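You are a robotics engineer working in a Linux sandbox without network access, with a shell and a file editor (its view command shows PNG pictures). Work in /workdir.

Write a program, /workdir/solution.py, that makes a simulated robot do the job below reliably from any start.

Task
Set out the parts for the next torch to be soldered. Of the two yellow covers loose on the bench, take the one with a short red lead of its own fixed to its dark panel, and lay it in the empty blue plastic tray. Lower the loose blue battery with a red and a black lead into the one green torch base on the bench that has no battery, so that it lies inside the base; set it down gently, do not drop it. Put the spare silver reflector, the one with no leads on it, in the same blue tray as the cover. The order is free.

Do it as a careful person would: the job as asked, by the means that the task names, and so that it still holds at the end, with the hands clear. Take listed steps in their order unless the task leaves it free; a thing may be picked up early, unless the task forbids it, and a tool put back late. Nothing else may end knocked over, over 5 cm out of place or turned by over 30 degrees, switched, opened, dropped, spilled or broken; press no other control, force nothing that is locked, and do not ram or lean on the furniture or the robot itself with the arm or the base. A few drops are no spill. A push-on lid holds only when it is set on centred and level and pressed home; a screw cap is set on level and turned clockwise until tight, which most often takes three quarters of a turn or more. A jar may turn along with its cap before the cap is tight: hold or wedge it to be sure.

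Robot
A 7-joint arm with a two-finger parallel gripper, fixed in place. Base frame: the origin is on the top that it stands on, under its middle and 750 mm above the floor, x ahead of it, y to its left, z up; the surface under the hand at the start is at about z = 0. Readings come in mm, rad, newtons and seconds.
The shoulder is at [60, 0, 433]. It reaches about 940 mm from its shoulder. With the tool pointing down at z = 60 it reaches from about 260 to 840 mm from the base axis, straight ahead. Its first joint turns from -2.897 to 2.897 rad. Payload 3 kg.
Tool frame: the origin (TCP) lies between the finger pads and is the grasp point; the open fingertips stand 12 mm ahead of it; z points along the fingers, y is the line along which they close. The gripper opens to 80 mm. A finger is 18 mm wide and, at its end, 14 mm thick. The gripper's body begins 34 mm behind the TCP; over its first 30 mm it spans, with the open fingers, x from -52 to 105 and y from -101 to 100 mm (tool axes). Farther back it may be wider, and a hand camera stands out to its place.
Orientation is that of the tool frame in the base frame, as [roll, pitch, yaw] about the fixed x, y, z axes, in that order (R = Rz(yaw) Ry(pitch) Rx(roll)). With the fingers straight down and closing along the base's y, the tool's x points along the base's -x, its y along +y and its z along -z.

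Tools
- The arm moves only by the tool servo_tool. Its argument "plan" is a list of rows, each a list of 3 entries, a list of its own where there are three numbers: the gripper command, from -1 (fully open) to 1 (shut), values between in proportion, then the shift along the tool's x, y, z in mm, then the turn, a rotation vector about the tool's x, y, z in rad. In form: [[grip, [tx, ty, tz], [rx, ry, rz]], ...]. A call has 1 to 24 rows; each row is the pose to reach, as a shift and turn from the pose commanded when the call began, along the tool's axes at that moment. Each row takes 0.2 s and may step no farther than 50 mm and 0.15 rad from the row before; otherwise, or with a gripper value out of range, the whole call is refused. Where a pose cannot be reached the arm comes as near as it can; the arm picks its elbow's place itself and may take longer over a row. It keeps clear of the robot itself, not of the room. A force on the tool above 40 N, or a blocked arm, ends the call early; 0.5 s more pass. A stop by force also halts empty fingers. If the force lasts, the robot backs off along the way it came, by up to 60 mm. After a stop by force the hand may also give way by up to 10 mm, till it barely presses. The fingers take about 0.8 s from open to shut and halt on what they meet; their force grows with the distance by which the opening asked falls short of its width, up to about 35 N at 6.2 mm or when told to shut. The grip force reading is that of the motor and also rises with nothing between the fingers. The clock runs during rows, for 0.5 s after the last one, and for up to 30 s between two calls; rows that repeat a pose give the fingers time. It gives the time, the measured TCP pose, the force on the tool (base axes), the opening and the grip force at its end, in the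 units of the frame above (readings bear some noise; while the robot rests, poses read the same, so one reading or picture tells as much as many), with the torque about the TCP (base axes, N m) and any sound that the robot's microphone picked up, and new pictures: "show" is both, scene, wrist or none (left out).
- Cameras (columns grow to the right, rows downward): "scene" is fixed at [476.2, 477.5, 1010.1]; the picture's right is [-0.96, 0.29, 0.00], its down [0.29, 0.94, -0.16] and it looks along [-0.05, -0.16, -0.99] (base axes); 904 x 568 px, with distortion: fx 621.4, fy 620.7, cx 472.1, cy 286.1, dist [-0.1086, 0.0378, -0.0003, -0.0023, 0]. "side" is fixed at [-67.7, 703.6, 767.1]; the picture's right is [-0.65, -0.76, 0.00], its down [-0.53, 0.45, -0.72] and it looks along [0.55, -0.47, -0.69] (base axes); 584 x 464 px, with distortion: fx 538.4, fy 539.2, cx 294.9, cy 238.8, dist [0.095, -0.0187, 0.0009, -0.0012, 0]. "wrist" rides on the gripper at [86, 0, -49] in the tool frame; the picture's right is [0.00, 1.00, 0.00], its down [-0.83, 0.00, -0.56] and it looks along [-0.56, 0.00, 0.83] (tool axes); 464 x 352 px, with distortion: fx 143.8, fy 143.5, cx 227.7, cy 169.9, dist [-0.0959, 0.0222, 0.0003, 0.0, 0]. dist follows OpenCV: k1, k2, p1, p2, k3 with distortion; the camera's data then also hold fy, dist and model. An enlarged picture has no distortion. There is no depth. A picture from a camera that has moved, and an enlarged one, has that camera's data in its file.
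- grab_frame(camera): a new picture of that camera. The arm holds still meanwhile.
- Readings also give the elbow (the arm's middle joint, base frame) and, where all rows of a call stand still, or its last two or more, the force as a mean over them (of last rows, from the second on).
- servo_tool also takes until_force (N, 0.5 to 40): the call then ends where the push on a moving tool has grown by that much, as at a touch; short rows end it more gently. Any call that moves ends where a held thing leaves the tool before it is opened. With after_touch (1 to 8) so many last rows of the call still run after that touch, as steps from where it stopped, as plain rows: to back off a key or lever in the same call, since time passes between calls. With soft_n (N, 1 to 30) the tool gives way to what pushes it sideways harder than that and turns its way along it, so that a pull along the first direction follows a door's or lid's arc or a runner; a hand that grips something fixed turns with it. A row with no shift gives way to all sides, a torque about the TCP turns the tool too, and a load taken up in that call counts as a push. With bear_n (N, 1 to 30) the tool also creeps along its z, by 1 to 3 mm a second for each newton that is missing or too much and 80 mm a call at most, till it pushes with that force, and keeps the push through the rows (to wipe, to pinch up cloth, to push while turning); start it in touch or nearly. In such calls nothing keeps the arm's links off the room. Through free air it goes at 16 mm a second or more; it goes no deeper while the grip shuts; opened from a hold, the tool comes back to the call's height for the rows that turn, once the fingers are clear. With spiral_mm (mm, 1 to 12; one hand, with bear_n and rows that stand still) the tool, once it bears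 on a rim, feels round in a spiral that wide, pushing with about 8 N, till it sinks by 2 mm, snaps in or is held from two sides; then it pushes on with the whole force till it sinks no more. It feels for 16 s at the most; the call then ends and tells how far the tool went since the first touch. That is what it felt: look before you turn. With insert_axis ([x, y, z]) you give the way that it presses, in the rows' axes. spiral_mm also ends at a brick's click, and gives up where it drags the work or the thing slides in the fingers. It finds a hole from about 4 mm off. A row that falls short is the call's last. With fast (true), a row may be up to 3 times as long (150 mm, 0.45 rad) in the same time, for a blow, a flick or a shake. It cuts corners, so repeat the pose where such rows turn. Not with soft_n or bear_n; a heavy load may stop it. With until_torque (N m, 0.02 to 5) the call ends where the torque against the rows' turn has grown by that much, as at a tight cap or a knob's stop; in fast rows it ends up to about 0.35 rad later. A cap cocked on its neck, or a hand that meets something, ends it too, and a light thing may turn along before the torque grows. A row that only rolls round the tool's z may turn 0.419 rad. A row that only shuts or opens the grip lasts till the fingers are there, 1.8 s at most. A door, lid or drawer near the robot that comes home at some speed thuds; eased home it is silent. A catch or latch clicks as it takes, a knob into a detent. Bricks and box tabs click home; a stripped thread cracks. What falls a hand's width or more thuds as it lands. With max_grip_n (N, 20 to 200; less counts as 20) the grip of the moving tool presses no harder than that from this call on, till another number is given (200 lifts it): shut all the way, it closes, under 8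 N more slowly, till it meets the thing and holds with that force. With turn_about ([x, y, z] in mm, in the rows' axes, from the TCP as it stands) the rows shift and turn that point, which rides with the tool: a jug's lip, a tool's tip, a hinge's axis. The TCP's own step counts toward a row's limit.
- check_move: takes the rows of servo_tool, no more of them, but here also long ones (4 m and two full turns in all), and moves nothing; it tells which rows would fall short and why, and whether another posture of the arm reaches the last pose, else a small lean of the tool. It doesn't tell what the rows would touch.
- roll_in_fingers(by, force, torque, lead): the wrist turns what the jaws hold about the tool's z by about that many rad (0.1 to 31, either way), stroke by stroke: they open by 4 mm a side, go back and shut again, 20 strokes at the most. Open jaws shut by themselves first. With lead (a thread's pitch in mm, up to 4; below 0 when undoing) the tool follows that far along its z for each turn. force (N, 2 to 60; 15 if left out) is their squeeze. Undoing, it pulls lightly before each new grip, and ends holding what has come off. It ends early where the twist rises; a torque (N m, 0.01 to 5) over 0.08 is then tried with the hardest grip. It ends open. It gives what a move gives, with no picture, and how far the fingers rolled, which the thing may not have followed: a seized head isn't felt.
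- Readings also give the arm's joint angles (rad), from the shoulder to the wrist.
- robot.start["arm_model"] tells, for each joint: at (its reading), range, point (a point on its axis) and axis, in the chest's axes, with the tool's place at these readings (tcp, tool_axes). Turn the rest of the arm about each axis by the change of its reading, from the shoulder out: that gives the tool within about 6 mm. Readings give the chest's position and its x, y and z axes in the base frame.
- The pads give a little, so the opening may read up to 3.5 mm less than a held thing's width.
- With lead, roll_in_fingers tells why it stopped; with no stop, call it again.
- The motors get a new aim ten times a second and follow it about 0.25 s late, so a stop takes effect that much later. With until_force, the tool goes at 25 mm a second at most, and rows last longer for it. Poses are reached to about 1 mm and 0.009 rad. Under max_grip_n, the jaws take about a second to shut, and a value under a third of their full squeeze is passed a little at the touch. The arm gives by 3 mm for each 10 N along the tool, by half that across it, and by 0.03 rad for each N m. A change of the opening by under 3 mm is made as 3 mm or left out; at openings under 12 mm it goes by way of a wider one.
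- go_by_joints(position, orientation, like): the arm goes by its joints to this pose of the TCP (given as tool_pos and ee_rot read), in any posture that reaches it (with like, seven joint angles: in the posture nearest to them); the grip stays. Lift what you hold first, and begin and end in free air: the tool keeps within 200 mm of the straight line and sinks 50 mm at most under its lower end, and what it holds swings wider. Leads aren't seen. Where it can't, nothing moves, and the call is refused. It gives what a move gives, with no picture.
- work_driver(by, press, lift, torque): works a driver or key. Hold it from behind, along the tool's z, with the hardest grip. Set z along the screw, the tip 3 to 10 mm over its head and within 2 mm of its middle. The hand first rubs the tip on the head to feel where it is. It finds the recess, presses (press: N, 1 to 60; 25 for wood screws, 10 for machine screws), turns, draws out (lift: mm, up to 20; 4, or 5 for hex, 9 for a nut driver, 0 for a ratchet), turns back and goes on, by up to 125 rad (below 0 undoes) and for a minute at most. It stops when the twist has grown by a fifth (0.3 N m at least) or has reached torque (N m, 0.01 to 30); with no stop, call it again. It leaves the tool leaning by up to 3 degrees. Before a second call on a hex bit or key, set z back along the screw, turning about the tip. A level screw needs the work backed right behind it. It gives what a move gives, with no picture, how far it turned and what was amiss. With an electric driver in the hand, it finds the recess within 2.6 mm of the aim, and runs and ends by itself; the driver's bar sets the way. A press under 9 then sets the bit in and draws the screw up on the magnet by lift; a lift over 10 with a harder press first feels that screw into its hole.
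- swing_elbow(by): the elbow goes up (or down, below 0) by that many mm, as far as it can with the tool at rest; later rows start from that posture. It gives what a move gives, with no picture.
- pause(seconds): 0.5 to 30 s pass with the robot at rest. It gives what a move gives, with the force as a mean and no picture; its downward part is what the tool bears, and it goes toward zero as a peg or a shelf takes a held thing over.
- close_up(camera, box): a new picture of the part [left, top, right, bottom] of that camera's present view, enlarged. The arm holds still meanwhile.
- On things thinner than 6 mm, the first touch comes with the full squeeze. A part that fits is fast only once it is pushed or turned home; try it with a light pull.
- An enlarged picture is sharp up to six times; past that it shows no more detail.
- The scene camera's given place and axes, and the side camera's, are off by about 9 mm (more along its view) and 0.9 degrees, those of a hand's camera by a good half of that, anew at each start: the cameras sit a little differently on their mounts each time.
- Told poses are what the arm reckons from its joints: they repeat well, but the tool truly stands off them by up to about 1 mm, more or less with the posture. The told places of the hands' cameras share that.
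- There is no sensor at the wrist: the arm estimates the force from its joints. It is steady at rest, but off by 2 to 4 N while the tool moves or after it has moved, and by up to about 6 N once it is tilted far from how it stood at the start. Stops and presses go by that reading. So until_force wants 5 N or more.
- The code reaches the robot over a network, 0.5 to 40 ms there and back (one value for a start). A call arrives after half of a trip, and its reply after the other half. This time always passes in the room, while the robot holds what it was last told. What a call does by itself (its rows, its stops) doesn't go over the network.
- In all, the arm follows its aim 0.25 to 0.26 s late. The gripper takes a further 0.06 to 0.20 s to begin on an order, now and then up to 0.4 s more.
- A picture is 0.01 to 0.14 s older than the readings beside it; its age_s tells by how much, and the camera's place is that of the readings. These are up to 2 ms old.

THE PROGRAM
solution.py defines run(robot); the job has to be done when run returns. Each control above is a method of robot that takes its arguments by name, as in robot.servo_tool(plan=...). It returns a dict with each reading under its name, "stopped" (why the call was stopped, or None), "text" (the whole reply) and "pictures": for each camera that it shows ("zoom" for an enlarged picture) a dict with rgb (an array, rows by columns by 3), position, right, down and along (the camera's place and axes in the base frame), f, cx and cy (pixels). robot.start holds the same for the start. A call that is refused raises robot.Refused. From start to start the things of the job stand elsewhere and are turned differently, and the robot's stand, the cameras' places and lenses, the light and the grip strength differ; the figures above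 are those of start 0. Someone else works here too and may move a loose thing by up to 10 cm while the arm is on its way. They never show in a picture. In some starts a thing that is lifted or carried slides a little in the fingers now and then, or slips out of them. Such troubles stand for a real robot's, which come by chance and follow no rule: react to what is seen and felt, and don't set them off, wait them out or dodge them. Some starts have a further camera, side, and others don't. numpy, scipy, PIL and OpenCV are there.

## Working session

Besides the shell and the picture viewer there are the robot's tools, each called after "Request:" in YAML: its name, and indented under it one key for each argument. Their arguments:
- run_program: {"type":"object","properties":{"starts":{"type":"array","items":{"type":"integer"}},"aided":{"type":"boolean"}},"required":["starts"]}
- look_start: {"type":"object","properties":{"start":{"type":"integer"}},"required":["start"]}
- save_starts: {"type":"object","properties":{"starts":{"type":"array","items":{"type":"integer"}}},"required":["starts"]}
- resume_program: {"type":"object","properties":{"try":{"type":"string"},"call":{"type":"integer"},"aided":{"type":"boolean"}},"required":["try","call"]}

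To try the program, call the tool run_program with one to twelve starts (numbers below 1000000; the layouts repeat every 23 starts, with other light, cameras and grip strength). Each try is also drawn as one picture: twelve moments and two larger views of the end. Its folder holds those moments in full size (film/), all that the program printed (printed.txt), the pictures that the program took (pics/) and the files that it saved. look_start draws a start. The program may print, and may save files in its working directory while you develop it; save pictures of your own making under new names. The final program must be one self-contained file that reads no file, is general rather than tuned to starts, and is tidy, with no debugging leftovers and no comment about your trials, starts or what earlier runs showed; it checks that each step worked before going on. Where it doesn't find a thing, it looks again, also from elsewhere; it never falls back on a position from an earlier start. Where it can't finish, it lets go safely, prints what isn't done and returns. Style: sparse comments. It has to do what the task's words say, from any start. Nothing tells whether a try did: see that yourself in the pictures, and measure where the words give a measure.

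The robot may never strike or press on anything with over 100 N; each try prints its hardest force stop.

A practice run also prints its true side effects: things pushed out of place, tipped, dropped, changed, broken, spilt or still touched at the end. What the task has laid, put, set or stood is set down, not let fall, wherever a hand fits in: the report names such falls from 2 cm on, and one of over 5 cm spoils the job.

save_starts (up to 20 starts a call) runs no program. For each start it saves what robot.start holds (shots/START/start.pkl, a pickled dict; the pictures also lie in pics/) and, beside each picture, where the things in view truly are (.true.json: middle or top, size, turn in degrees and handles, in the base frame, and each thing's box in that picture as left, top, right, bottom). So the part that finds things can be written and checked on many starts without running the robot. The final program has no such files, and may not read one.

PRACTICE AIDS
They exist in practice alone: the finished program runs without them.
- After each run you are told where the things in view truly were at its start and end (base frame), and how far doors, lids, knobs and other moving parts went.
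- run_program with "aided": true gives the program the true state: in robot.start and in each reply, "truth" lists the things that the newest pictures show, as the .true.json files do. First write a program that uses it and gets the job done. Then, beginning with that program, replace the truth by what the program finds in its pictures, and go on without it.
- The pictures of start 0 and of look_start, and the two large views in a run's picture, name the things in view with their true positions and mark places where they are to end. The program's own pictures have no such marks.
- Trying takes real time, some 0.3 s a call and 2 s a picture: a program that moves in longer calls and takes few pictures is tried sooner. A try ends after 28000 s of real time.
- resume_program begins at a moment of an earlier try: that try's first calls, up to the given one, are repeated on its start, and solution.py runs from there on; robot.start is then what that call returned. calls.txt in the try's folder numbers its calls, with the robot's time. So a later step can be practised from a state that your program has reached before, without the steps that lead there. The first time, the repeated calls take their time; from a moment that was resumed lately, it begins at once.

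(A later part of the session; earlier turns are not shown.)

View /workdir/dev/m.png

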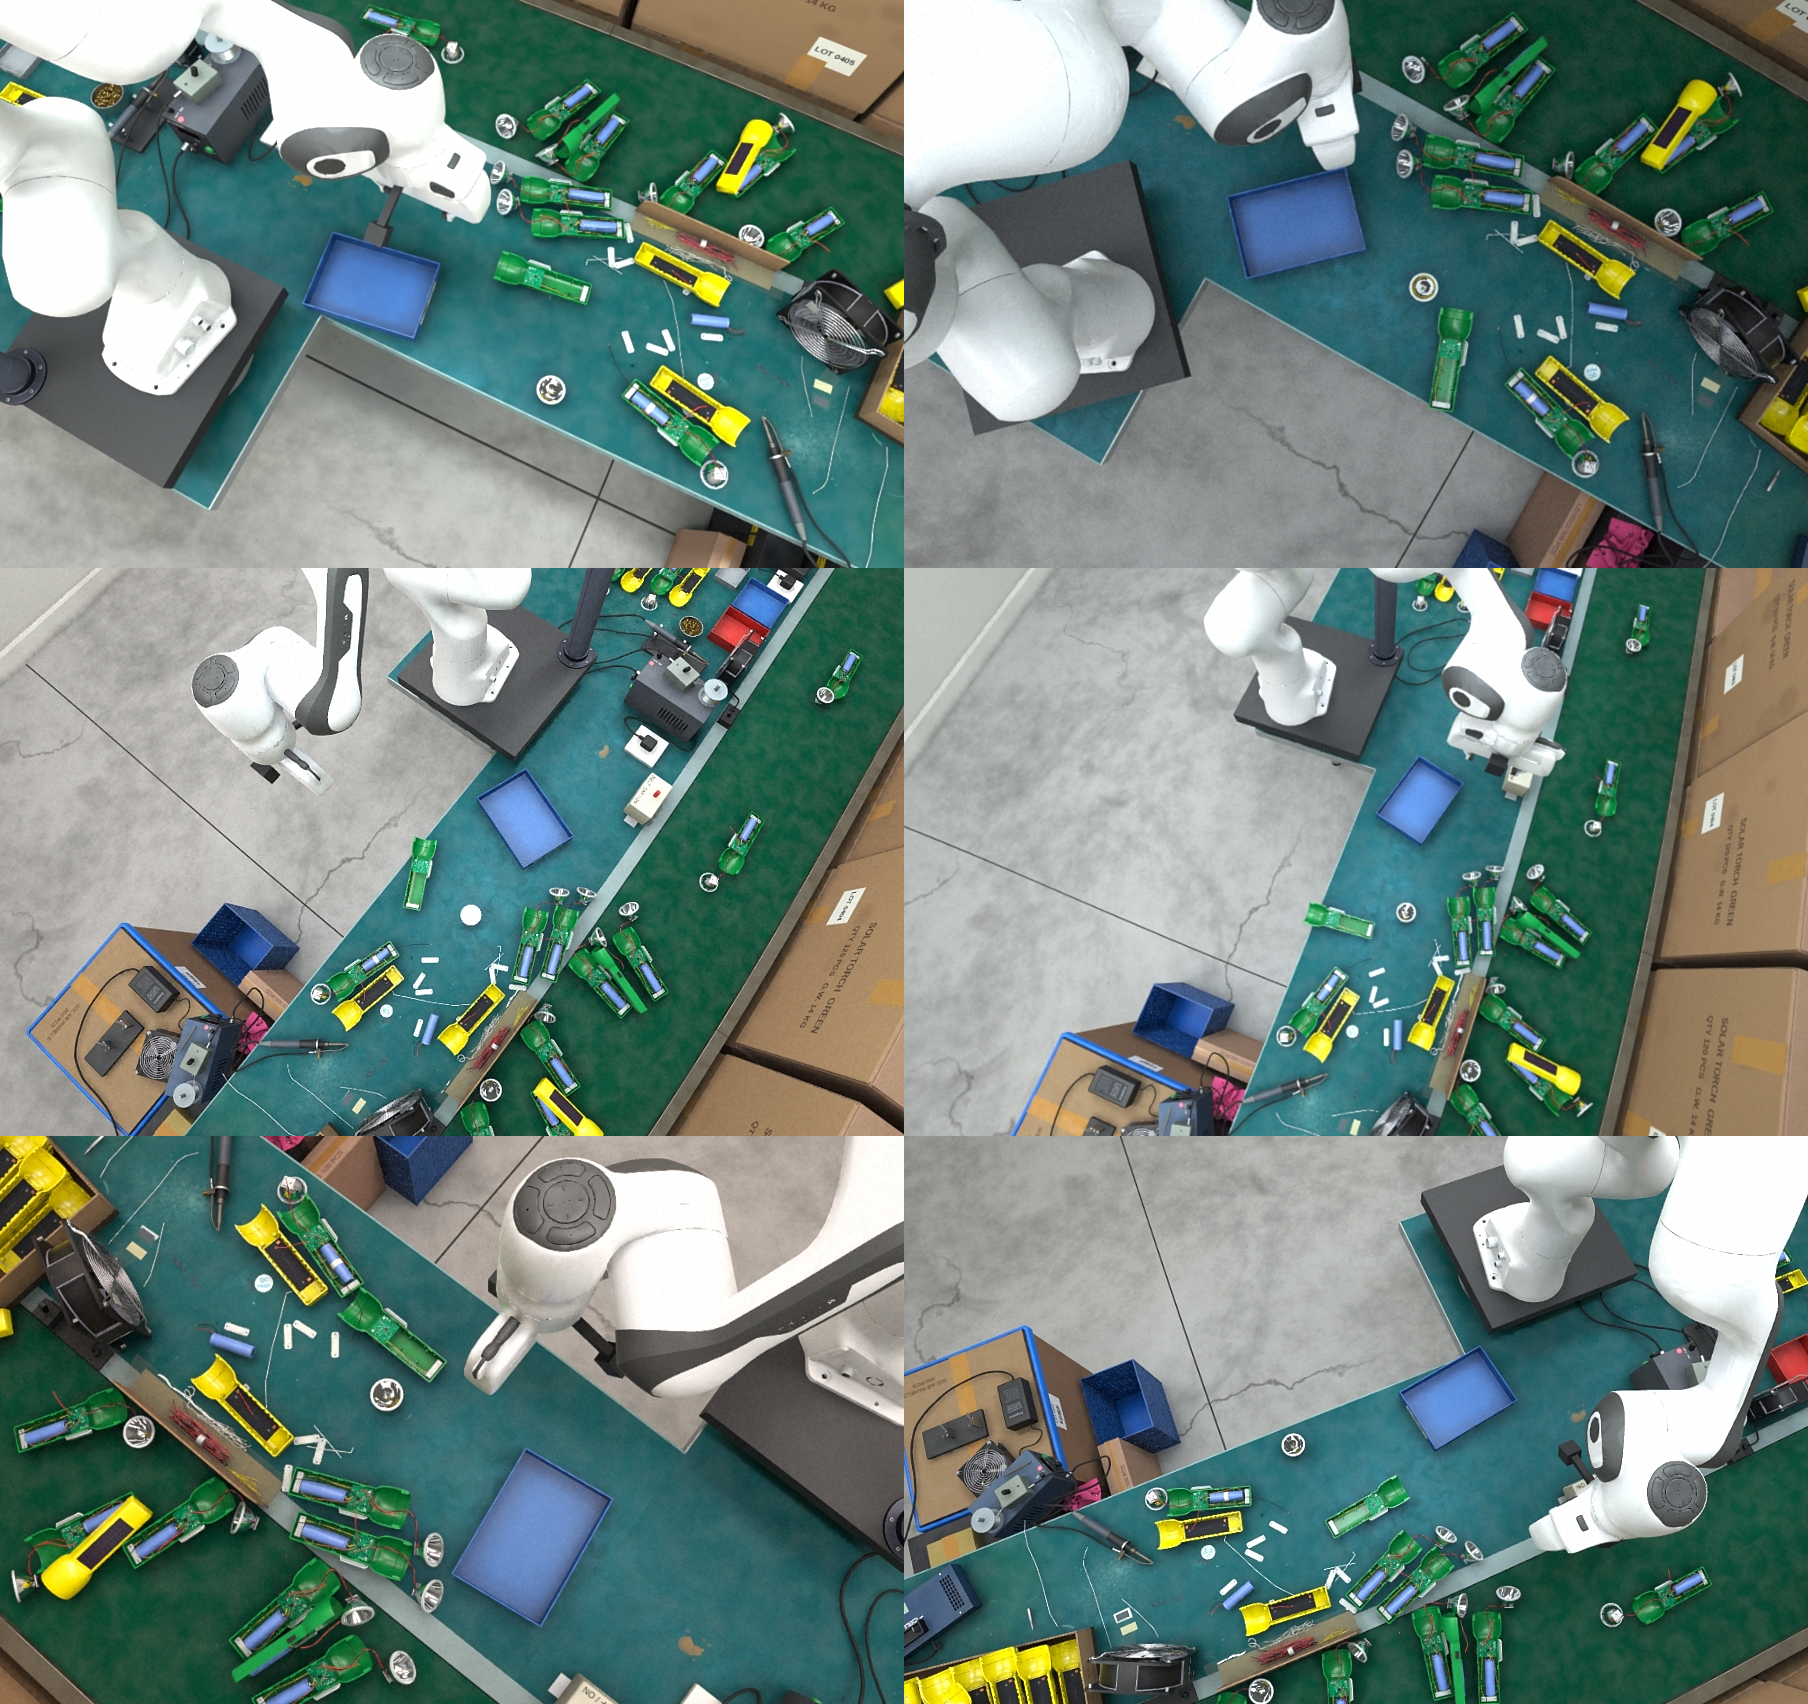

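```bash
cd /workdir; cat > solution.py <<'E'
import numpy as np, cv2, pickle
from scipy.spatial.transform import Rotation as Rot

def proj(c,P):
    d=np.asarray(P,float)-c['position']
    x,y=d@c['right']/(d@c['along']),d@c['down']/(d@c['along'])
    k1,k2,p1,p2,k3=c.get('dist',np.zeros(5))
    r=x*x+y*y; g=1+k1*r+k2*r*r
    return np.array([c['cx']+c['f']*(x*g+2*p1*x*y+p2*(r+2*x*x)),c['cy']+c.get('fy',c['f'])*(y*g+p1*(r+2*y*y)+2*p2*x*y)])

def run(robot):
    st={'s':robot.start}
    print([t['name'] for t in robot.start['truth']])
    T={t['name']:t for t in robot.start['truth']}
    def pose():
        return np.array(st['s']['tool_pos']),Rot.from_euler('xyz',st['s']['ee_rot']).as_matrix()
    def move(p,R,grip=-1):
        p0,R0=pose()
        d=R0.T@(np.array(p)-p0); w=Rot.from_matrix(R0.T@R).as_rotvec()
        n=int(np.ceil(max(np.linalg.norm(d)/45,np.linalg.norm(w)/.14,1)))
        st['s']=robot.servo_tool(plan=[[grip,list(d*k/n),list(w*k/n)] for k in range(1,n+1)])
        print(st['s']['text'])
    def down(yaw): return Rot.from_euler('xyz',[np.pi,0,np.pi+yaw]).as_matrix()
    move([450,0,320],down(0))
    sc=robot.grab_frame(camera='scene')
    print(sc['text'])
    sc=sc['pictures']['scene']
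    for n in ['cover with a red lead','yellow torch cover','wired battery','empty torch base','spare reflector','finished goods tray','torch base with white tape']:
        u=proj(sc,T[n]['centre'])
        r=robot.close_up(camera='scene',box=[int(u[0]-75),int(u[1]-47),int(u[0]+75),int(u[1]+47)])
        print(r['text'],{k:(v if k!='rgb' else v.shape) for k,v in r['pictures']['zoom'].items()})
    for n in ['empty torch base','spare reflector','wired battery','cover with a red lead','yellow torch cover']:
        c=np.array(T[n]['centre']); az=np.arctan2(c[1],c[0]); e=np.array([np.cos(az),np.sin(az),0])
        r=np.hypot(*c[:2])
        p=e*min(r,780)+[0,0,130]
        move(p,down(az))
        w=robot.grab_frame(camera='wrist')['pictures']['wrist']
        u=proj(w,c)
        r=robot.close_up(camera='wrist',box=[int(u[0]-80),int(u[1]-60),int(u[0]+80),int(u[1]+60)])
        print(r['text'],{k:(v if k!='rgb' else v.shape) for k,v in r['pictures']['zoom'].items()})
    print(r['truth'])
E
```

```text
(no output)
```

Request:
run_program:
  starts: [0]
  aided: true

```text
start 0: the program ran to its end; ended at 12 s after 24 calls; force stops 0; side effects: none; picture: runs/003_start0/film.png
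truly, at the start (base frame, mm): cover with a red lead middle [654.0, 537.0, 10.0], turned -5.0 degrees; finished goods tray middle [306.0, 338.0, 15.0], turned -99.0 degrees; wired battery middle [731.0, 480.0, 9.0], turned 19.0 degrees; empty torch base middle [531.0, 257.0, 11.0], turned 128.0 degrees; spare reflector middle [480.0, 399.0, 14.0], turned -159.0 degrees; battery clip middle [547.0, 224.0, 14.0], slid to -0.0 (shut 0.0, open 2.0); torch base with white tape middle [722.0, 285.0, 11.0], turned -17.0 degrees; led strip middle [616.0, 386.0, 1.0], turned -50.0 degrees; led strip middle [667.0, 396.0, 1.0], turned 5.0 degrees; yellow torch cover middle [759.0, 332.0, 9.0], turned -12.0 degrees; led strip middle [679.0, 420.0, 1.0], turned -47.0 degrees; solder wire middle [697.0, 424.0, 1.0], turned to -0.0 degrees (shut 0.0, open 360.0); solder wire middle [673.0, 469.0, 1.0], turned 0.0 degrees; reflector middle [826.0, 241.0, 9.0], turned to 0.0 degrees (shut 0.0, open 360.0); reflector lead middle [392.0, 518.0, 26.0], turned to -0.0 degrees (shut 0.0, open 360.0); led strip middle [557.0, 519.0, 2.0], turned -134.0 degrees
truly, at the end (base frame, mm): cover with a red lead middle [654.0, 537.0, 10.0], turned -5.0 degrees; finished goods tray middle [306.0, 338.0, 15.0], turned -99.0 degrees; wired battery middle [731.0, 480.0, 9.0], turned 19.0 degrees; empty torch base middle [531.0, 257.0, 11.0], turned 128.0 degrees; spare reflector middle [480.0, 399.0, 14.0], turned -159.0 degrees; red lead middle [753.0, 318.0, 35.0], turned to -0.0 degrees (shut 0.0, open 360.0); red lead middle [747.0, 307.0, 33.0], turned to -0.0 degrees (shut 0.0, open 360.0); black lead middle [711.0, 295.0, 26.0], turned to -0.0 degrees (shut 0.0, open 360.0); red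 lead middle [763.0, 327.0, 34.0], turned to -0.0 degrees (shut 0.0, open 360.0); red lead middle [743.0, 298.0, 26.0], turned to -0.0 degrees (shut 0.0, open 360.0); black lead middle [671.0, 307.0, 27.0], turned to -0.0 degrees (shut 0.0, open 360.0); torch button middle [743.0, 302.0, 17.0], slid to -0.0 (shut 0.0, open 2.0); torch base with white tape middle [722.0, 285.0, 11.0], turned -17.0 degrees; reflector lead middle [760.0, 280.0, 22.0], turned to -0.0 degrees (shut 0.0, open 360.0); yellow torch cover middle [759.0, 332.0, 9.0], turned -12.0 degrees; reflector lead middle [780.0, 277.0, 23.0], turned to 0.1 degrees (shut 0.0, open 360.0)
truly, parts that move: battery clip slides from 0 (shut) to 2 (open) mm: -0 at the start, -0 to -0 on the way, -0 at the end; solder wire turns from 0 (shut) to 360 (open) degrees: -0 at the start, -0 to -0 on the way, -0 at the end; reflector turns from 0 (shut) to 360 (open) degrees: 0 at the start, 0 to 0 on the way, 0 at the end; reflector lead turns from 0 (shut) to 360 (open) degrees: -0 at the start, -0 to -0 on the way, -0 at the end; torch button slides from 0 (shut) to 2 (open) mm: -0 at the start, -0 to -0 on the way, -0 at the end; reflector lug slides from 0 (shut) to 2 (open) mm: -0 at the start, -0 to -0 on the way, -0 at the end; black lead turns from 0 (shut) to 360 (open) degrees: -0 at the start, -0 to -0 on the way, -0 at the end; black lead turns from 0 (shut) to 360 (open) degrees: -0 at the start, -0 to -0 on the way, -0 at the end
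.0], 'yaw': -5.0, 'tilt': 175, 'foot_top_z': [-10.0, 30.0]}, {'name': 'finished goods tray', 'centre': [306.0, 338.0, 15.0], 'size': [140.0, 200.0, 30.0], 'yaw': -99.0, 'tilt': 0, 'foot_top_z': [0.0, 30.0]}, {'name': 'wired battery', 'centre': [731.0, 480.0, 9.0], 'size': [65.0, 18.0, 18.0], 'yaw': 19.0, 'tilt': 11, 'foot_top_z': [-2.0, 20.0]}, {'name': 'empty torch base', 'centre': [531.0, 257.0, 11.0], 'size': [166.0, 54.0, 29.0], 'yaw': 128.0, 'tilt': 5, 'foot_top_z': [-12.0, 33.0]}, {'name': 'spare reflector', 'centre': [480.0, 399.0, 14.0], 'size': [46.0, 46.0, 28.0], 'yaw': -159.0, 'tilt': 0, 'foot_top_z': [0.0, 28.0]}, {'name': 'red lead', 'centre': [753.0, 318.0, 35.0], 'moves': 'turns', 'axis': [0.8, -0.6, -0.01], 'pivot': [750.0, 313.0, 35.0], 'now': -0.0, 'shut_open': [0.0, 360.0]}, {'name': 'red lead', 'centre': [747.0, 307.0, 33.0], 'moves': 'turns', 'axis': [0.92, -0.39, -0.01], 'pivot': [745.0, 302.0, 31.0], 'now': -0.0, 'shut_open': [0.0, 360.0]}, {'name': 'black lead', 'centre': [711.0, 295.0, 26.0], 'moves': 'turns', 'axis': [0.4, 0.92, 0.0], 'pivot': [731.0, 287.0, 22.0], 'now': -0.0, 'shut_open': [0.0, 360.0]}, {'name': 'red lead', 'centre': [763.0, 327.0, 34.0], 'moves': 'turns', 'axis': [0.56, -0.83, -0.01], 'pivot': [757.0, 323.0, 36.0], 'now': -0.0, 'shut_open': [0.0, 360.0]}, {'name': 'red lead', 'centre': [743.0, 298.0, 26.0], 'moves': 'turns', 'axis': [0.91, -0.42, -0.01], 'pivot': [741.0, 293.0, 22.0], 'now': -0.0, 'shut_open': [0.0, 360.0]}, {'name': 'black lead', 'centre': [671.0, 307.0, 27.0], 'moves': 'turns', 'axis': [0.16, 0.99, 0.0], 'pivot': [692.0, 304.0, 30.0], 'now': -0.0, 'shut_open': [0.0, 360.0]}, {'name': 'torch button', 'centre': [743.0, 302.0, 17.0], 'handles': [[743.0, 303.0, 18.0]], 'moves': 'slides', 'axis': [-0.29, -0.96,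 0.0], 'now': -0.0, 'shut_open': [0.0, 2.0]}, {'name': 'torch base with white tape', 'centre': [722.0, 285.0, 11.0], 'size': [166.0, 54.0, 30.0], 'yaw': -17.0, 'tilt': 4, 'foot_top_z': [-9.0, 31.0]}, {'name': 'reflector lead', 'centre': [760.0, 280.0, 22.0], 'moves': 'turns', 'axis': [0.06, -1.0, 0.0], 'pivot': [750.0, 279.0, 23.0], 'now': -0.0, 'shut_open': [0.0, 360.0]}, {'name': 'yellow torch cover', 'centre': [759.0, 332.0, 9.0], 'size': [166.0, 54.0, 26.0], 'yaw': -12.0, 'tilt': 176, 'foot_top_z': [-9.0, 28.0]}, {'name': 'reflector lead', 'centre': [780.0, 277.0, 23.0], 'moves': 'turns', 'axis': [-0.33, -0.95, 0.0], 'pivot': [771.0, 281.0, 23.0], 'now': 0.1, 'shut_open': [0.0, 360.0]}]
```

```bash
cd /workdir; ls -R runs/003_start0; cat runs/003_start0/calls.txt; cut -c1-600 runs/003_start0/printed.txt | head -90
```

```text
runs/003_start0:
calls.txt
film
film.png
pics
printed.txt
solution.py

runs/003_start0/film:
00_0s.png
01_0s.png
02_2s.png
03_2s.png
04_2s.png
05_2s.png
06_9s.png
07_9s.png
08_9s.png
09_9s.png
10_12s.png
11_12s.png

runs/003_start0/pics:
000_scene.json
000_scene.png
000_side.json
000_side.png
000_wrist.json
000_wrist.png
002_scene.json
002_scene.png
003_zoom.json
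003_zoom.png
004_zoom.json
004_zoom.png
005_zoom.json
005_zoom.png
006_zoom.json
006_zoom.png
007_zoom.json
007_zoom.png
008_zoom.json
008_zoom.png
009_zoom.json
009_zoom.png
011_wrist.json
011_wrist.png
012_zoom.json
012_zoom.png
014_wrist.json
014_wrist.png
015_zoom.json
015_zoom.png
018_wrist.json
018_wrist.png
019_zoom.json
019_zoom.png
021_wrist.json
021_wrist.png
022_zoom.json
022_zoom.png
024_wrist.json
024_wrist.png
025_zoom.json
025_zoom.png
1 1.9 s servo_tool
2 1.9 s grab_frame
3 2.0 s close_up
4 2.1 s close_up
5 2.1 s close_up
6 2.2 s close_up
7 2.2 s close_up
8 2.3 s close_up
9 2.4 s close_up
10 5.4 s servo_tool
11 5.4 s grab_frame
12 5.4 s close_up
13 6.8 s servo_tool
14 6.8 s grab_frame
15 6.9 s close_up
16 9.0 s servo_tool
17 9.0 s grab_frame
18 9.0 s close_up
19 10.0 s servo_tool
20 10.0 s grab_frame
21 10.1 s close_up
22 11.8 s servo_tool
23 11.8 s grab_frame
24 11.8 s close_up
['cover with a red lead', 'finished goods tray', 'wired battery', 'empty torch base', 'spare reflector', 'battery clip', 'torch base with white tape', 'led strip', 'led strip', 'yellow torch cover', 'led strip', 'solder wire', 'solder wire', 'reflector', 'reflector lead', 'led strip']
t: 1.9
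tool_pos: [450.1, -0.5, 319.4]
ee_rot: [3.14, 0.0, -3.14]
ft_force: [0.3, -0.9, 0.0]
ft_torque: [0.14, 0.09, 0.0]
width: 80.0
finger_force: 0.1
joint angles: [0.204, -0.305, -0.216, 2.716, -0.094, 0.726, 0.066]
elbow: [46.0, -21.0, 758.9]
joints allow a turn about the tool's z of: [2.094, -4.363]
chest position: [0.2, -0.1, 433.0]
chest axes: [[1.0, -0.0001, 0.0], [0.0001, 1.0, 0.0], [0.0, 0.0, 1.0]]
taken
5.82 times; it has an f, cx and cy of its own {'position': array([ 476.2,  477.5, 1010.1]), 'right': array([-0.9561,  0.2931,  0.    ]), 'down': array([ 0.2891,  0.9431, -0.1645]), 'along': array([-0.0482, -0.1572, -0.9864]), 'f': 3619.2, 'cx': 1026.9, 'cy': -731.9, 'age_s': 0.093, 'rgb': (571, 904, 3)}
5.83 times; it has an f, cx and cy of its own {'position': array([ 476.2,  477.5, 1010.1]), 'right': array([-0.9561,  0.2931,  0.    ]), 'down': array([ 0.2891,  0.9431, -0.1645]), 'along': array([-0.0482, -0.1572, -0.9864]), 'f': 3621.7, 'cx': 1600.2, 'cy': -112.5, 'age_s': 0.109, 'rgb': (571, 904, 3)}
5.80 times; it has an f, cx and cy of its own {'position': array([ 476.2,  477.5, 1010.1]), 'right': array([-0.9561,  0.2931,  0.    ]), 'down': array([ 0.2891,  0.9431, -0.1645]), 'along': array([-0.0482, -0.1572, -0.9864]), 'f': 3606.0, 'cx': 1361.6, 'cy': -606.5, 'age_s': 0.092, 'rgb': (571, 904, 3)}
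5.99 times; it has an f, cx and cy of its own {'position': array([ 476.2,  477.5, 1010.1]), 'right': array([-0.9561,  0.2931,  0.    ]), 'down': array([ 0.2891,  0.9431, -0.1645]), 'along': array([-0.0482, -0.1572, -0.9864]), 'f': 3724.9, 'cx': 886.2, 'cy': 388.5, 'age_s': 0.109, 'rgb': (571, 904, 3)}
6.00 times; it has an f, cx and cy of its own {'position': array([ 476.2,  477.5, 1010.1]), 'right': array([-0.9561,  0.2931,  0.    ]), 'down': array([ 0.2891,  0.9431, -0.1645]), 'along': array([-0.0482, -0.1572, -0.9864]), 'f': 3727.1, 'cx': 554.7, 'cy': -51.9, 'age_s': 0.102, 'rgb': (571, 904, 3)}
5.97 times; it has an f, cx and cy of its own {'position': array([ 476.2,  477.5, 1010.1]), 'right': array([-0.9561,  0.2931,  0.    ]), 'down': array([ 0.2891,  0.9431, -0.1645]), 'along': array([-0.0482, -0.1572, -0.9864]), 'f': 3711.7, 'cx': 6.3, 'cy': 352.0, 'age_s': 0.096, 'rgb': (571, 904, 3)}
5.87 times; it has an f, cx and cy of its own {'position': array([ 476.2,  477.5, 1010.1]), 'right': array([-0.9561,  0.2931,  0.    ]), 'down': array([ 0.2891,  0.9431, -0.1645]), 'along': array([-0.0482, -0.1572, -0.9864]), 'f': 3646.9, 'cx': 1516.2, 'cy': 88.4, 'age_s': 0.089, 'rgb': (571, 904, 3)}
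t: 5.4
tool_pos: [531.3, 257.4, 130.1]
ee_rot: [-3.14, -0.002, -2.697]
ft_force: [0.6, -1.9, 1.5]
ft_torque: [0.23, -0.06, 0.02]
width: 80.0
finger_force: 0.0
joint angles: [0.485, 0.531, 0.012, 2.232, -0.021, 0.38, 0.07]
elbow: [264.0, 109.0, 664.1]
joints allow a turn about the tool's z of: [2.793, -4.363]
chest position: [0.2, -0.1, 433.0]
chest axes: [[1.0, 0.0, 0.0], [0.0, 1.0, 0.0], [0.0, 0.0, 1.0]]
2.74 times; it has an f, cx and cy of its own {'position': array([453.7, 220.6, 179.4]), 'right': array([-4.298e-01,  9.029e-01,  3.000e-04]), 'down': array([0.7477, 0.3557, 0.5606]), 'along': array([ 0.5061,  0.2412, -0.8281]), 'f': 393.8, 'cx': 234.0, 'cy': 233.4, 'age_s': 0.102, 'rgb': (354, 464, 3)}
t: 6.8
tool_pos: [479.2, 398.5, 130.6]
ee_rot: [3.141, 0.0, -2.446]
ft_force: [-0.3, -3.2, 0.9]
ft_torque: [0.24, -0.06, 0.02]
width: 80.0
finger_force: 0.2
joint angles: [0.703, 0.604, 0.051, 2.082, -0.066, 0.456, 0.11]
elbow: [245.9, 163.1, 646.2]
joints allow a turn about the tool's z of: [2.618, -4.363]
chest position: [0.2, -0.1, 433.0]
chest axes: [[1.0, 0.0, 0.0], [0.0, 1.0, 0.0], [0.0, 0.0, 1.0]]
2.74 times; it has an f, cx and cy of its own {'position': array([413. , 343.2, 179.1]), 'right': array([-0.6399,  0.7685,  0.0023]), 'down': array([0.6355, 0.5274, 0.564 ]), 'along': array([ 0.4322,  0.3624, -0.8258]), 'f': 394.4, 'cx': 234.0, 'cy': 227.6, 'age_s': 0.107, 'rgb': (354, 464, 3)}
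t: 9.0
tool_pos: [651.9, 429.5, 130.5]
ee_rot: [-3.14, 0.0, -2.557]
ft_force: [-0.4, -2.9, 0.2]
ft_torque: [0.29, -0.22, 0.06]
width: 80.0
finger_force: 0.1
joint angles: [0.606, 0.976, 0.028, 1.353, -0.035, 0.813, 0.063]
elbow: [312.0, 177.1, 542.0]
joints allow a turn about the tool's z of: [2.269, -4.014]
chest position: [0.2, -0.1, 433.0]
chest axes: [[1.0, 0.0, 0.0], [0.0, 1.0, 0.0], [0.0, 0.0, 1.0]]
2.72 times; it has an f, cx and cy of its own {'position': array([580. , 382.1, 179.3]), 'right': array([-5.506e-01,  8.347e-01, -5.000e-04]), 'down': array([0.6897, 0.4552, 0.5631]), 'along': array([ 0.4703,  0.3098, -0.8264]), 'f': 390.9, 'cx': 237.0, 'cy': 85.5, 'age_s': 0.108, 'rgb': (354, 464, 3)}
t: 10.0
tool_pos: [603.1, 494.7, 130.2]
ee_rot: [-3.138, 0.0, -2.459]
ft_force: [0.9, -2.7, 0.8]
ft_torque: [0.18, 0.02, 0.05]
width: 80.0
finger_force: 0.0
joint angles: [0.698, 0.988, 0.054, 1.332, -0.065, 0.822, 0.091]
elbow: [294.1, 202.1, 538.1]
joints allow a turn about the tool's z of: [2.269, -4.014]
chest position: [0.2, -0.1, 433.0]
chest axes: [[1.0, 0.0, 0.0], [0.0, 1.0, 0.0], [0.0, 0.0, 1.0]]
2.74 times; it has an f, cx and cy of its own {'position': array([535.5, 441. , 178.4]), 'right': array([-6.301e-01,  7.765e-01,  1.000e-04]), 'down': array([0.6418, 0.5207, 0.5631]), 'along': array([ 0.4372,  0.3549, -0.8264]), 'f': 393.8, 'cx': 231.0, 'cy': 120.7, 'age_s': 0.093, 'rgb': (354, 464, 3)}
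t: 11.8
tool_pos: [715.5, 312.8, 127.7]
ee_rot: [3.137, 0.002, -2.724]
ft_force: [0.1, -1.0, 2.1]
ft_torque: [0.05, 0.12, -0.04]
width: 80.0
finger_force: 0.0
joint angles: [0.445, 0.963, 0.0, 1.386, 0.007, 0.791, 0.023]
elbow: [337.0, 131.9, 546.2]
joints allow a turn about the tool's z of: [2.443, -4.014]
chest position: [0.2, -0.2, 433.0]
chest axes: [[1.0, -0.0002, 0.0], [0.0002, 1.0, 0.0], [0.0, 0.0, 1.0]]
2.76 times; it has an f, cx and cy of its own {'position': array([636.8, 277.9, 176.7]), 'right': array([-0.4049,  0.9144,  0.0062]), 'down': array([0.7565, 0.3312, 0.5639]), 'along': array([ 0.5135,  0.2331, -0.8259]), 'f': 396.4, 'cx': 234.0, 'cy': 147.2, 'age_s': 0.104, 'rgb': (354, 464, 3)}
[{'name': 'cover with a red lead', 'centre': [654.0, 537.0, 10.0], 'size': [166.0, 54.0, 26.0], 'yaw': -5.0, 'tilt': 175, 'foot_top_z': [-10.0, 30.0]}, {'name': 'finished goods tray', 'centre': [306.0, 338.0, 15.0], 'size': [140.0, 200.0, 30.0], 'yaw': -99.0, 'tilt': 0, 'foot_top_z': [0.0, 30.0]}, {'name': 'wired battery', 'centre': [731.0, 480.0, 9.0], 'size': [65.0, 18.0, 18.0], 'yaw': 19.0, 'tilt': 11, 'foot_top_z': [-2.0, 20.0]}, {'name': 'empty torch base', 'centre': [531.0, 257.0, 11.0], 'size': [166.0, 54.0, 29.0], 'yaw': 128.0, 'tilt': 5, 'foot_top_z': [-12.0, 33.0]}, {'name': 'spare r
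```

```bash
cd /workdir; cat > dev/mont.py <<'E'
import sys,cv2,numpy as np
def mont(ims,cols,w=None,out='/workdir/dev/m.png',labels=None):
    ims=[cv2.imread(i) if isinstance(i,str) else i for i in ims]
    w=w or max(i.shape[1] for i in ims)
    ims=[cv2.resize(i,(w,int(i.shape[0]*w/i.shape[1])),interpolation=cv2.INTER_AREA if w<i.shape[1] else cv2.INTER_CUBIC) for i in ims]
    h=max(i.shape[0] for i in ims)
    rows=(len(ims)+cols-1)//cols
    M=np.zeros((rows*h,cols*w,3),np.uint8)
    for k,i in enumerate(ims):
        if i.ndim==2: i=cv2.cvtColor(i,cv2.COLOR_GRAY2BGR)
        if labels: i=i.copy(); cv2.putText(i,str(labels[k]),(3,14),0,.5,(255,255,255),2);cv2.putText(i,str(labels[k]),(3,14),0,.5,(0,0,200),1)
        M[k//cols*h:k//cols*h+i.shape[0],k%cols*w:k%cols*w+w]=i
    cv2.imwrite(out,M)
if __name__=='__main__':
    mont(sys.argv[3:],int(sys.argv[1]),int(sys.argv[2]))
E
P=runs/003_start0/pics; python3 dev/mont.py 2 904 $P/00[345679]_zoom.png
```

```text
(no output)
```

View /workdir/dev/m.png

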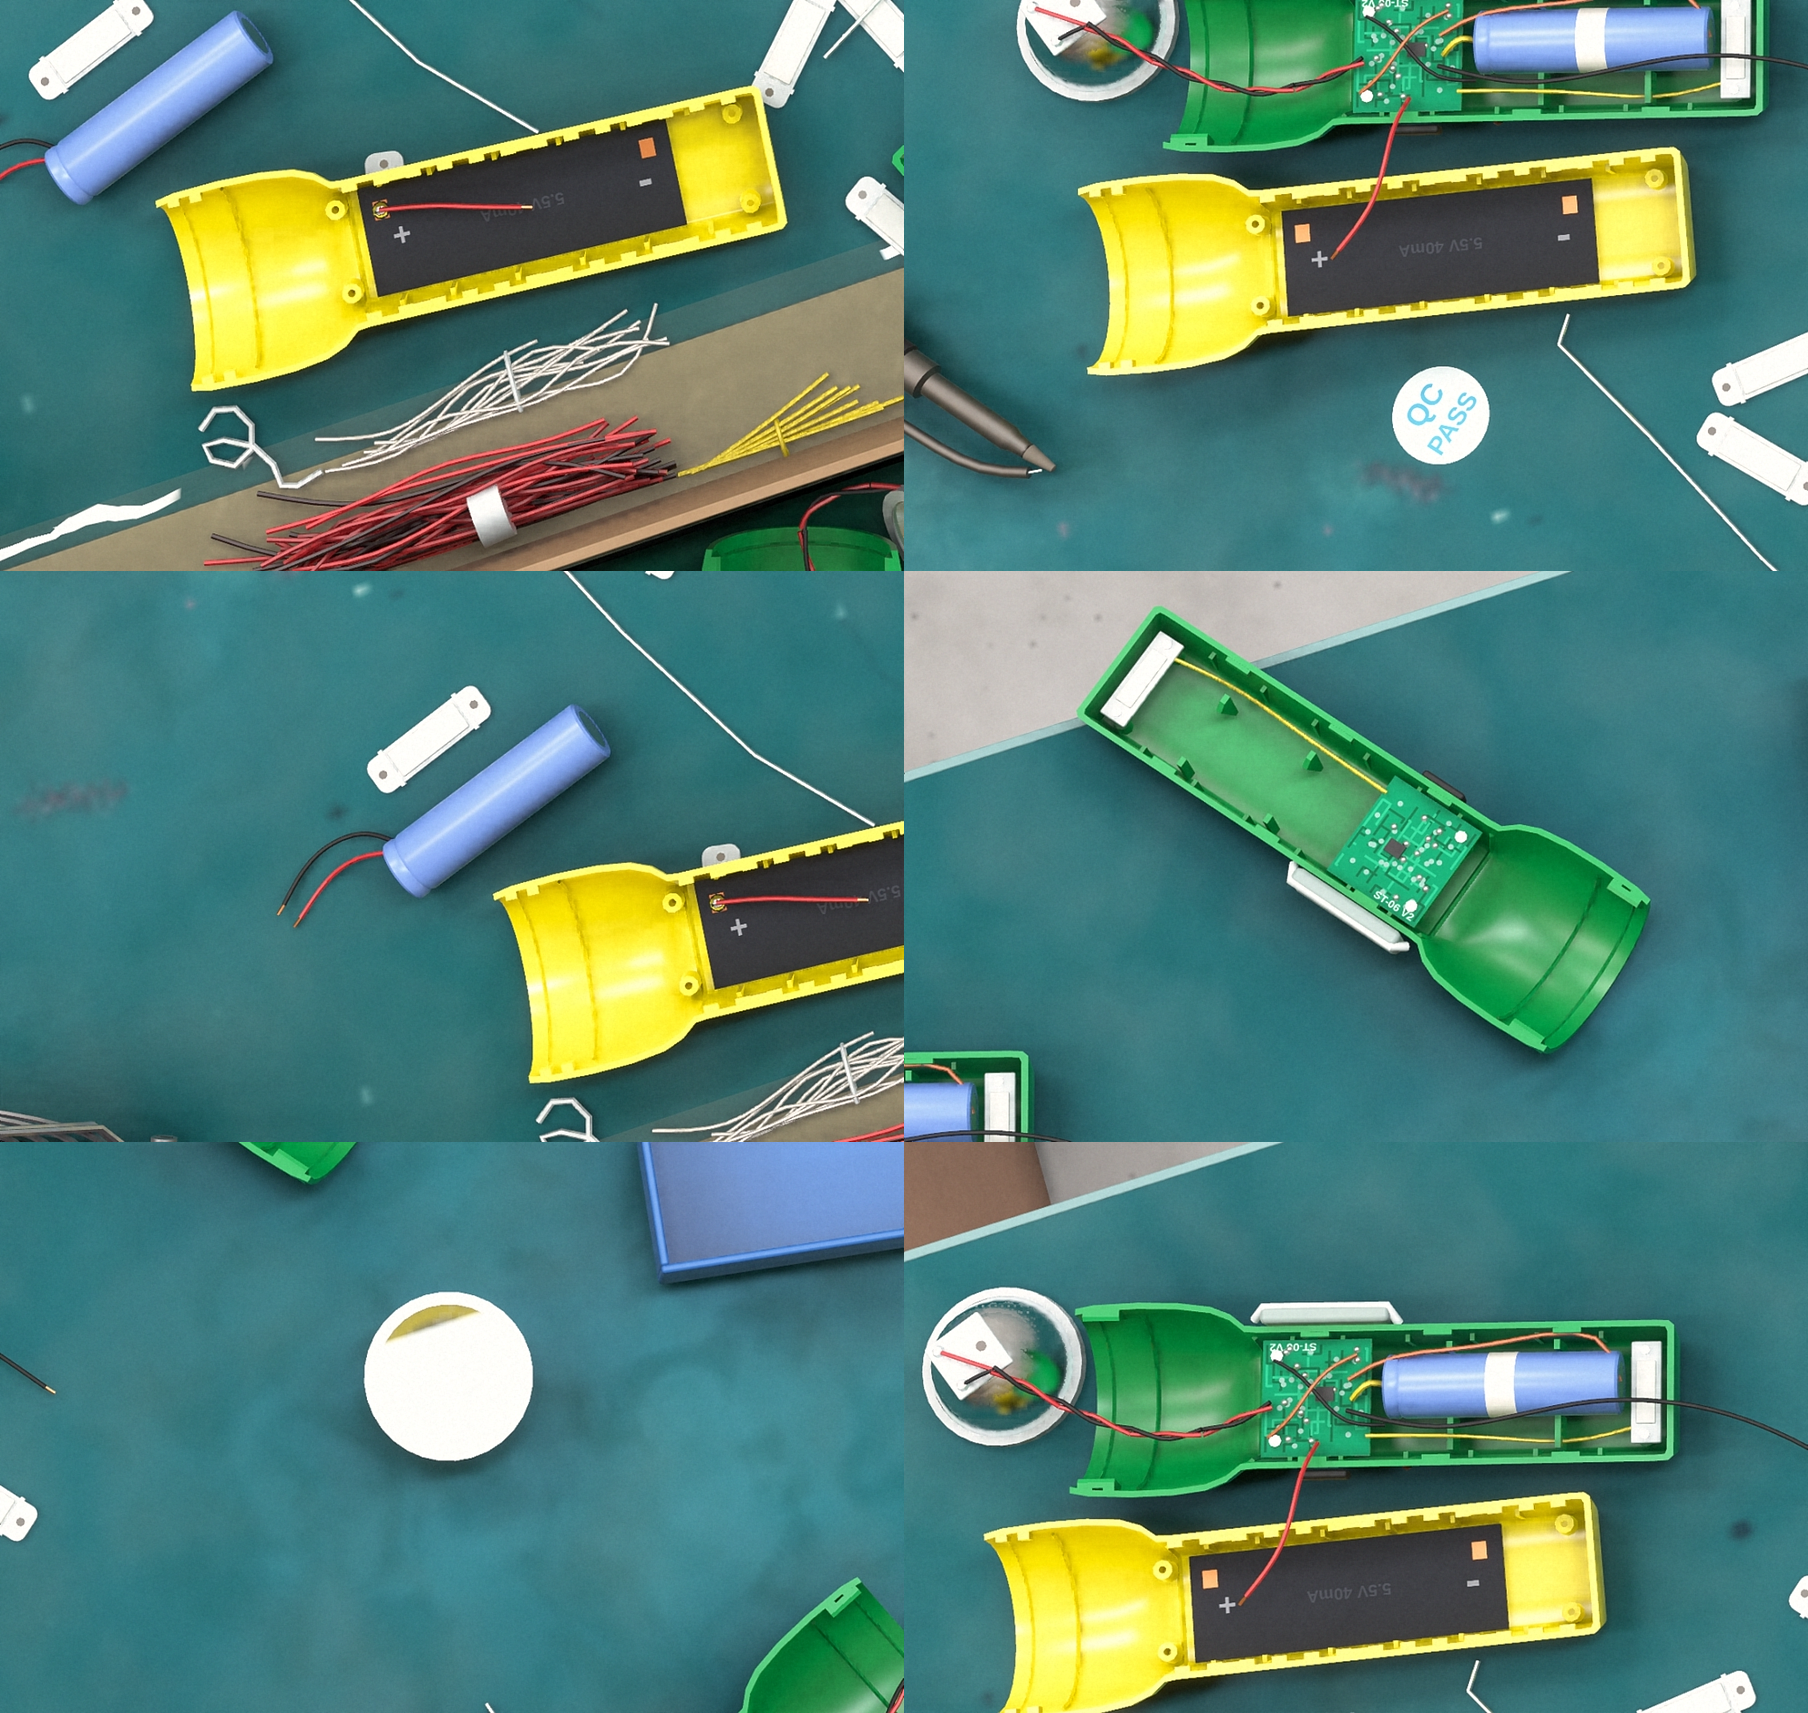

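```bash
cd /workdir; P=runs/003_start0/pics; python3 dev/mont.py 4 464 $P/011_wrist.png $P/012_zoom.png $P/014_wrist.png $P/015_zoom.png $P/018_wrist.png $P/019_zoom.png $P/021_wrist.png $P/022_zoom.png $P/024_wrist.png $P/025_zoom.png
```

```text
(no output)
```

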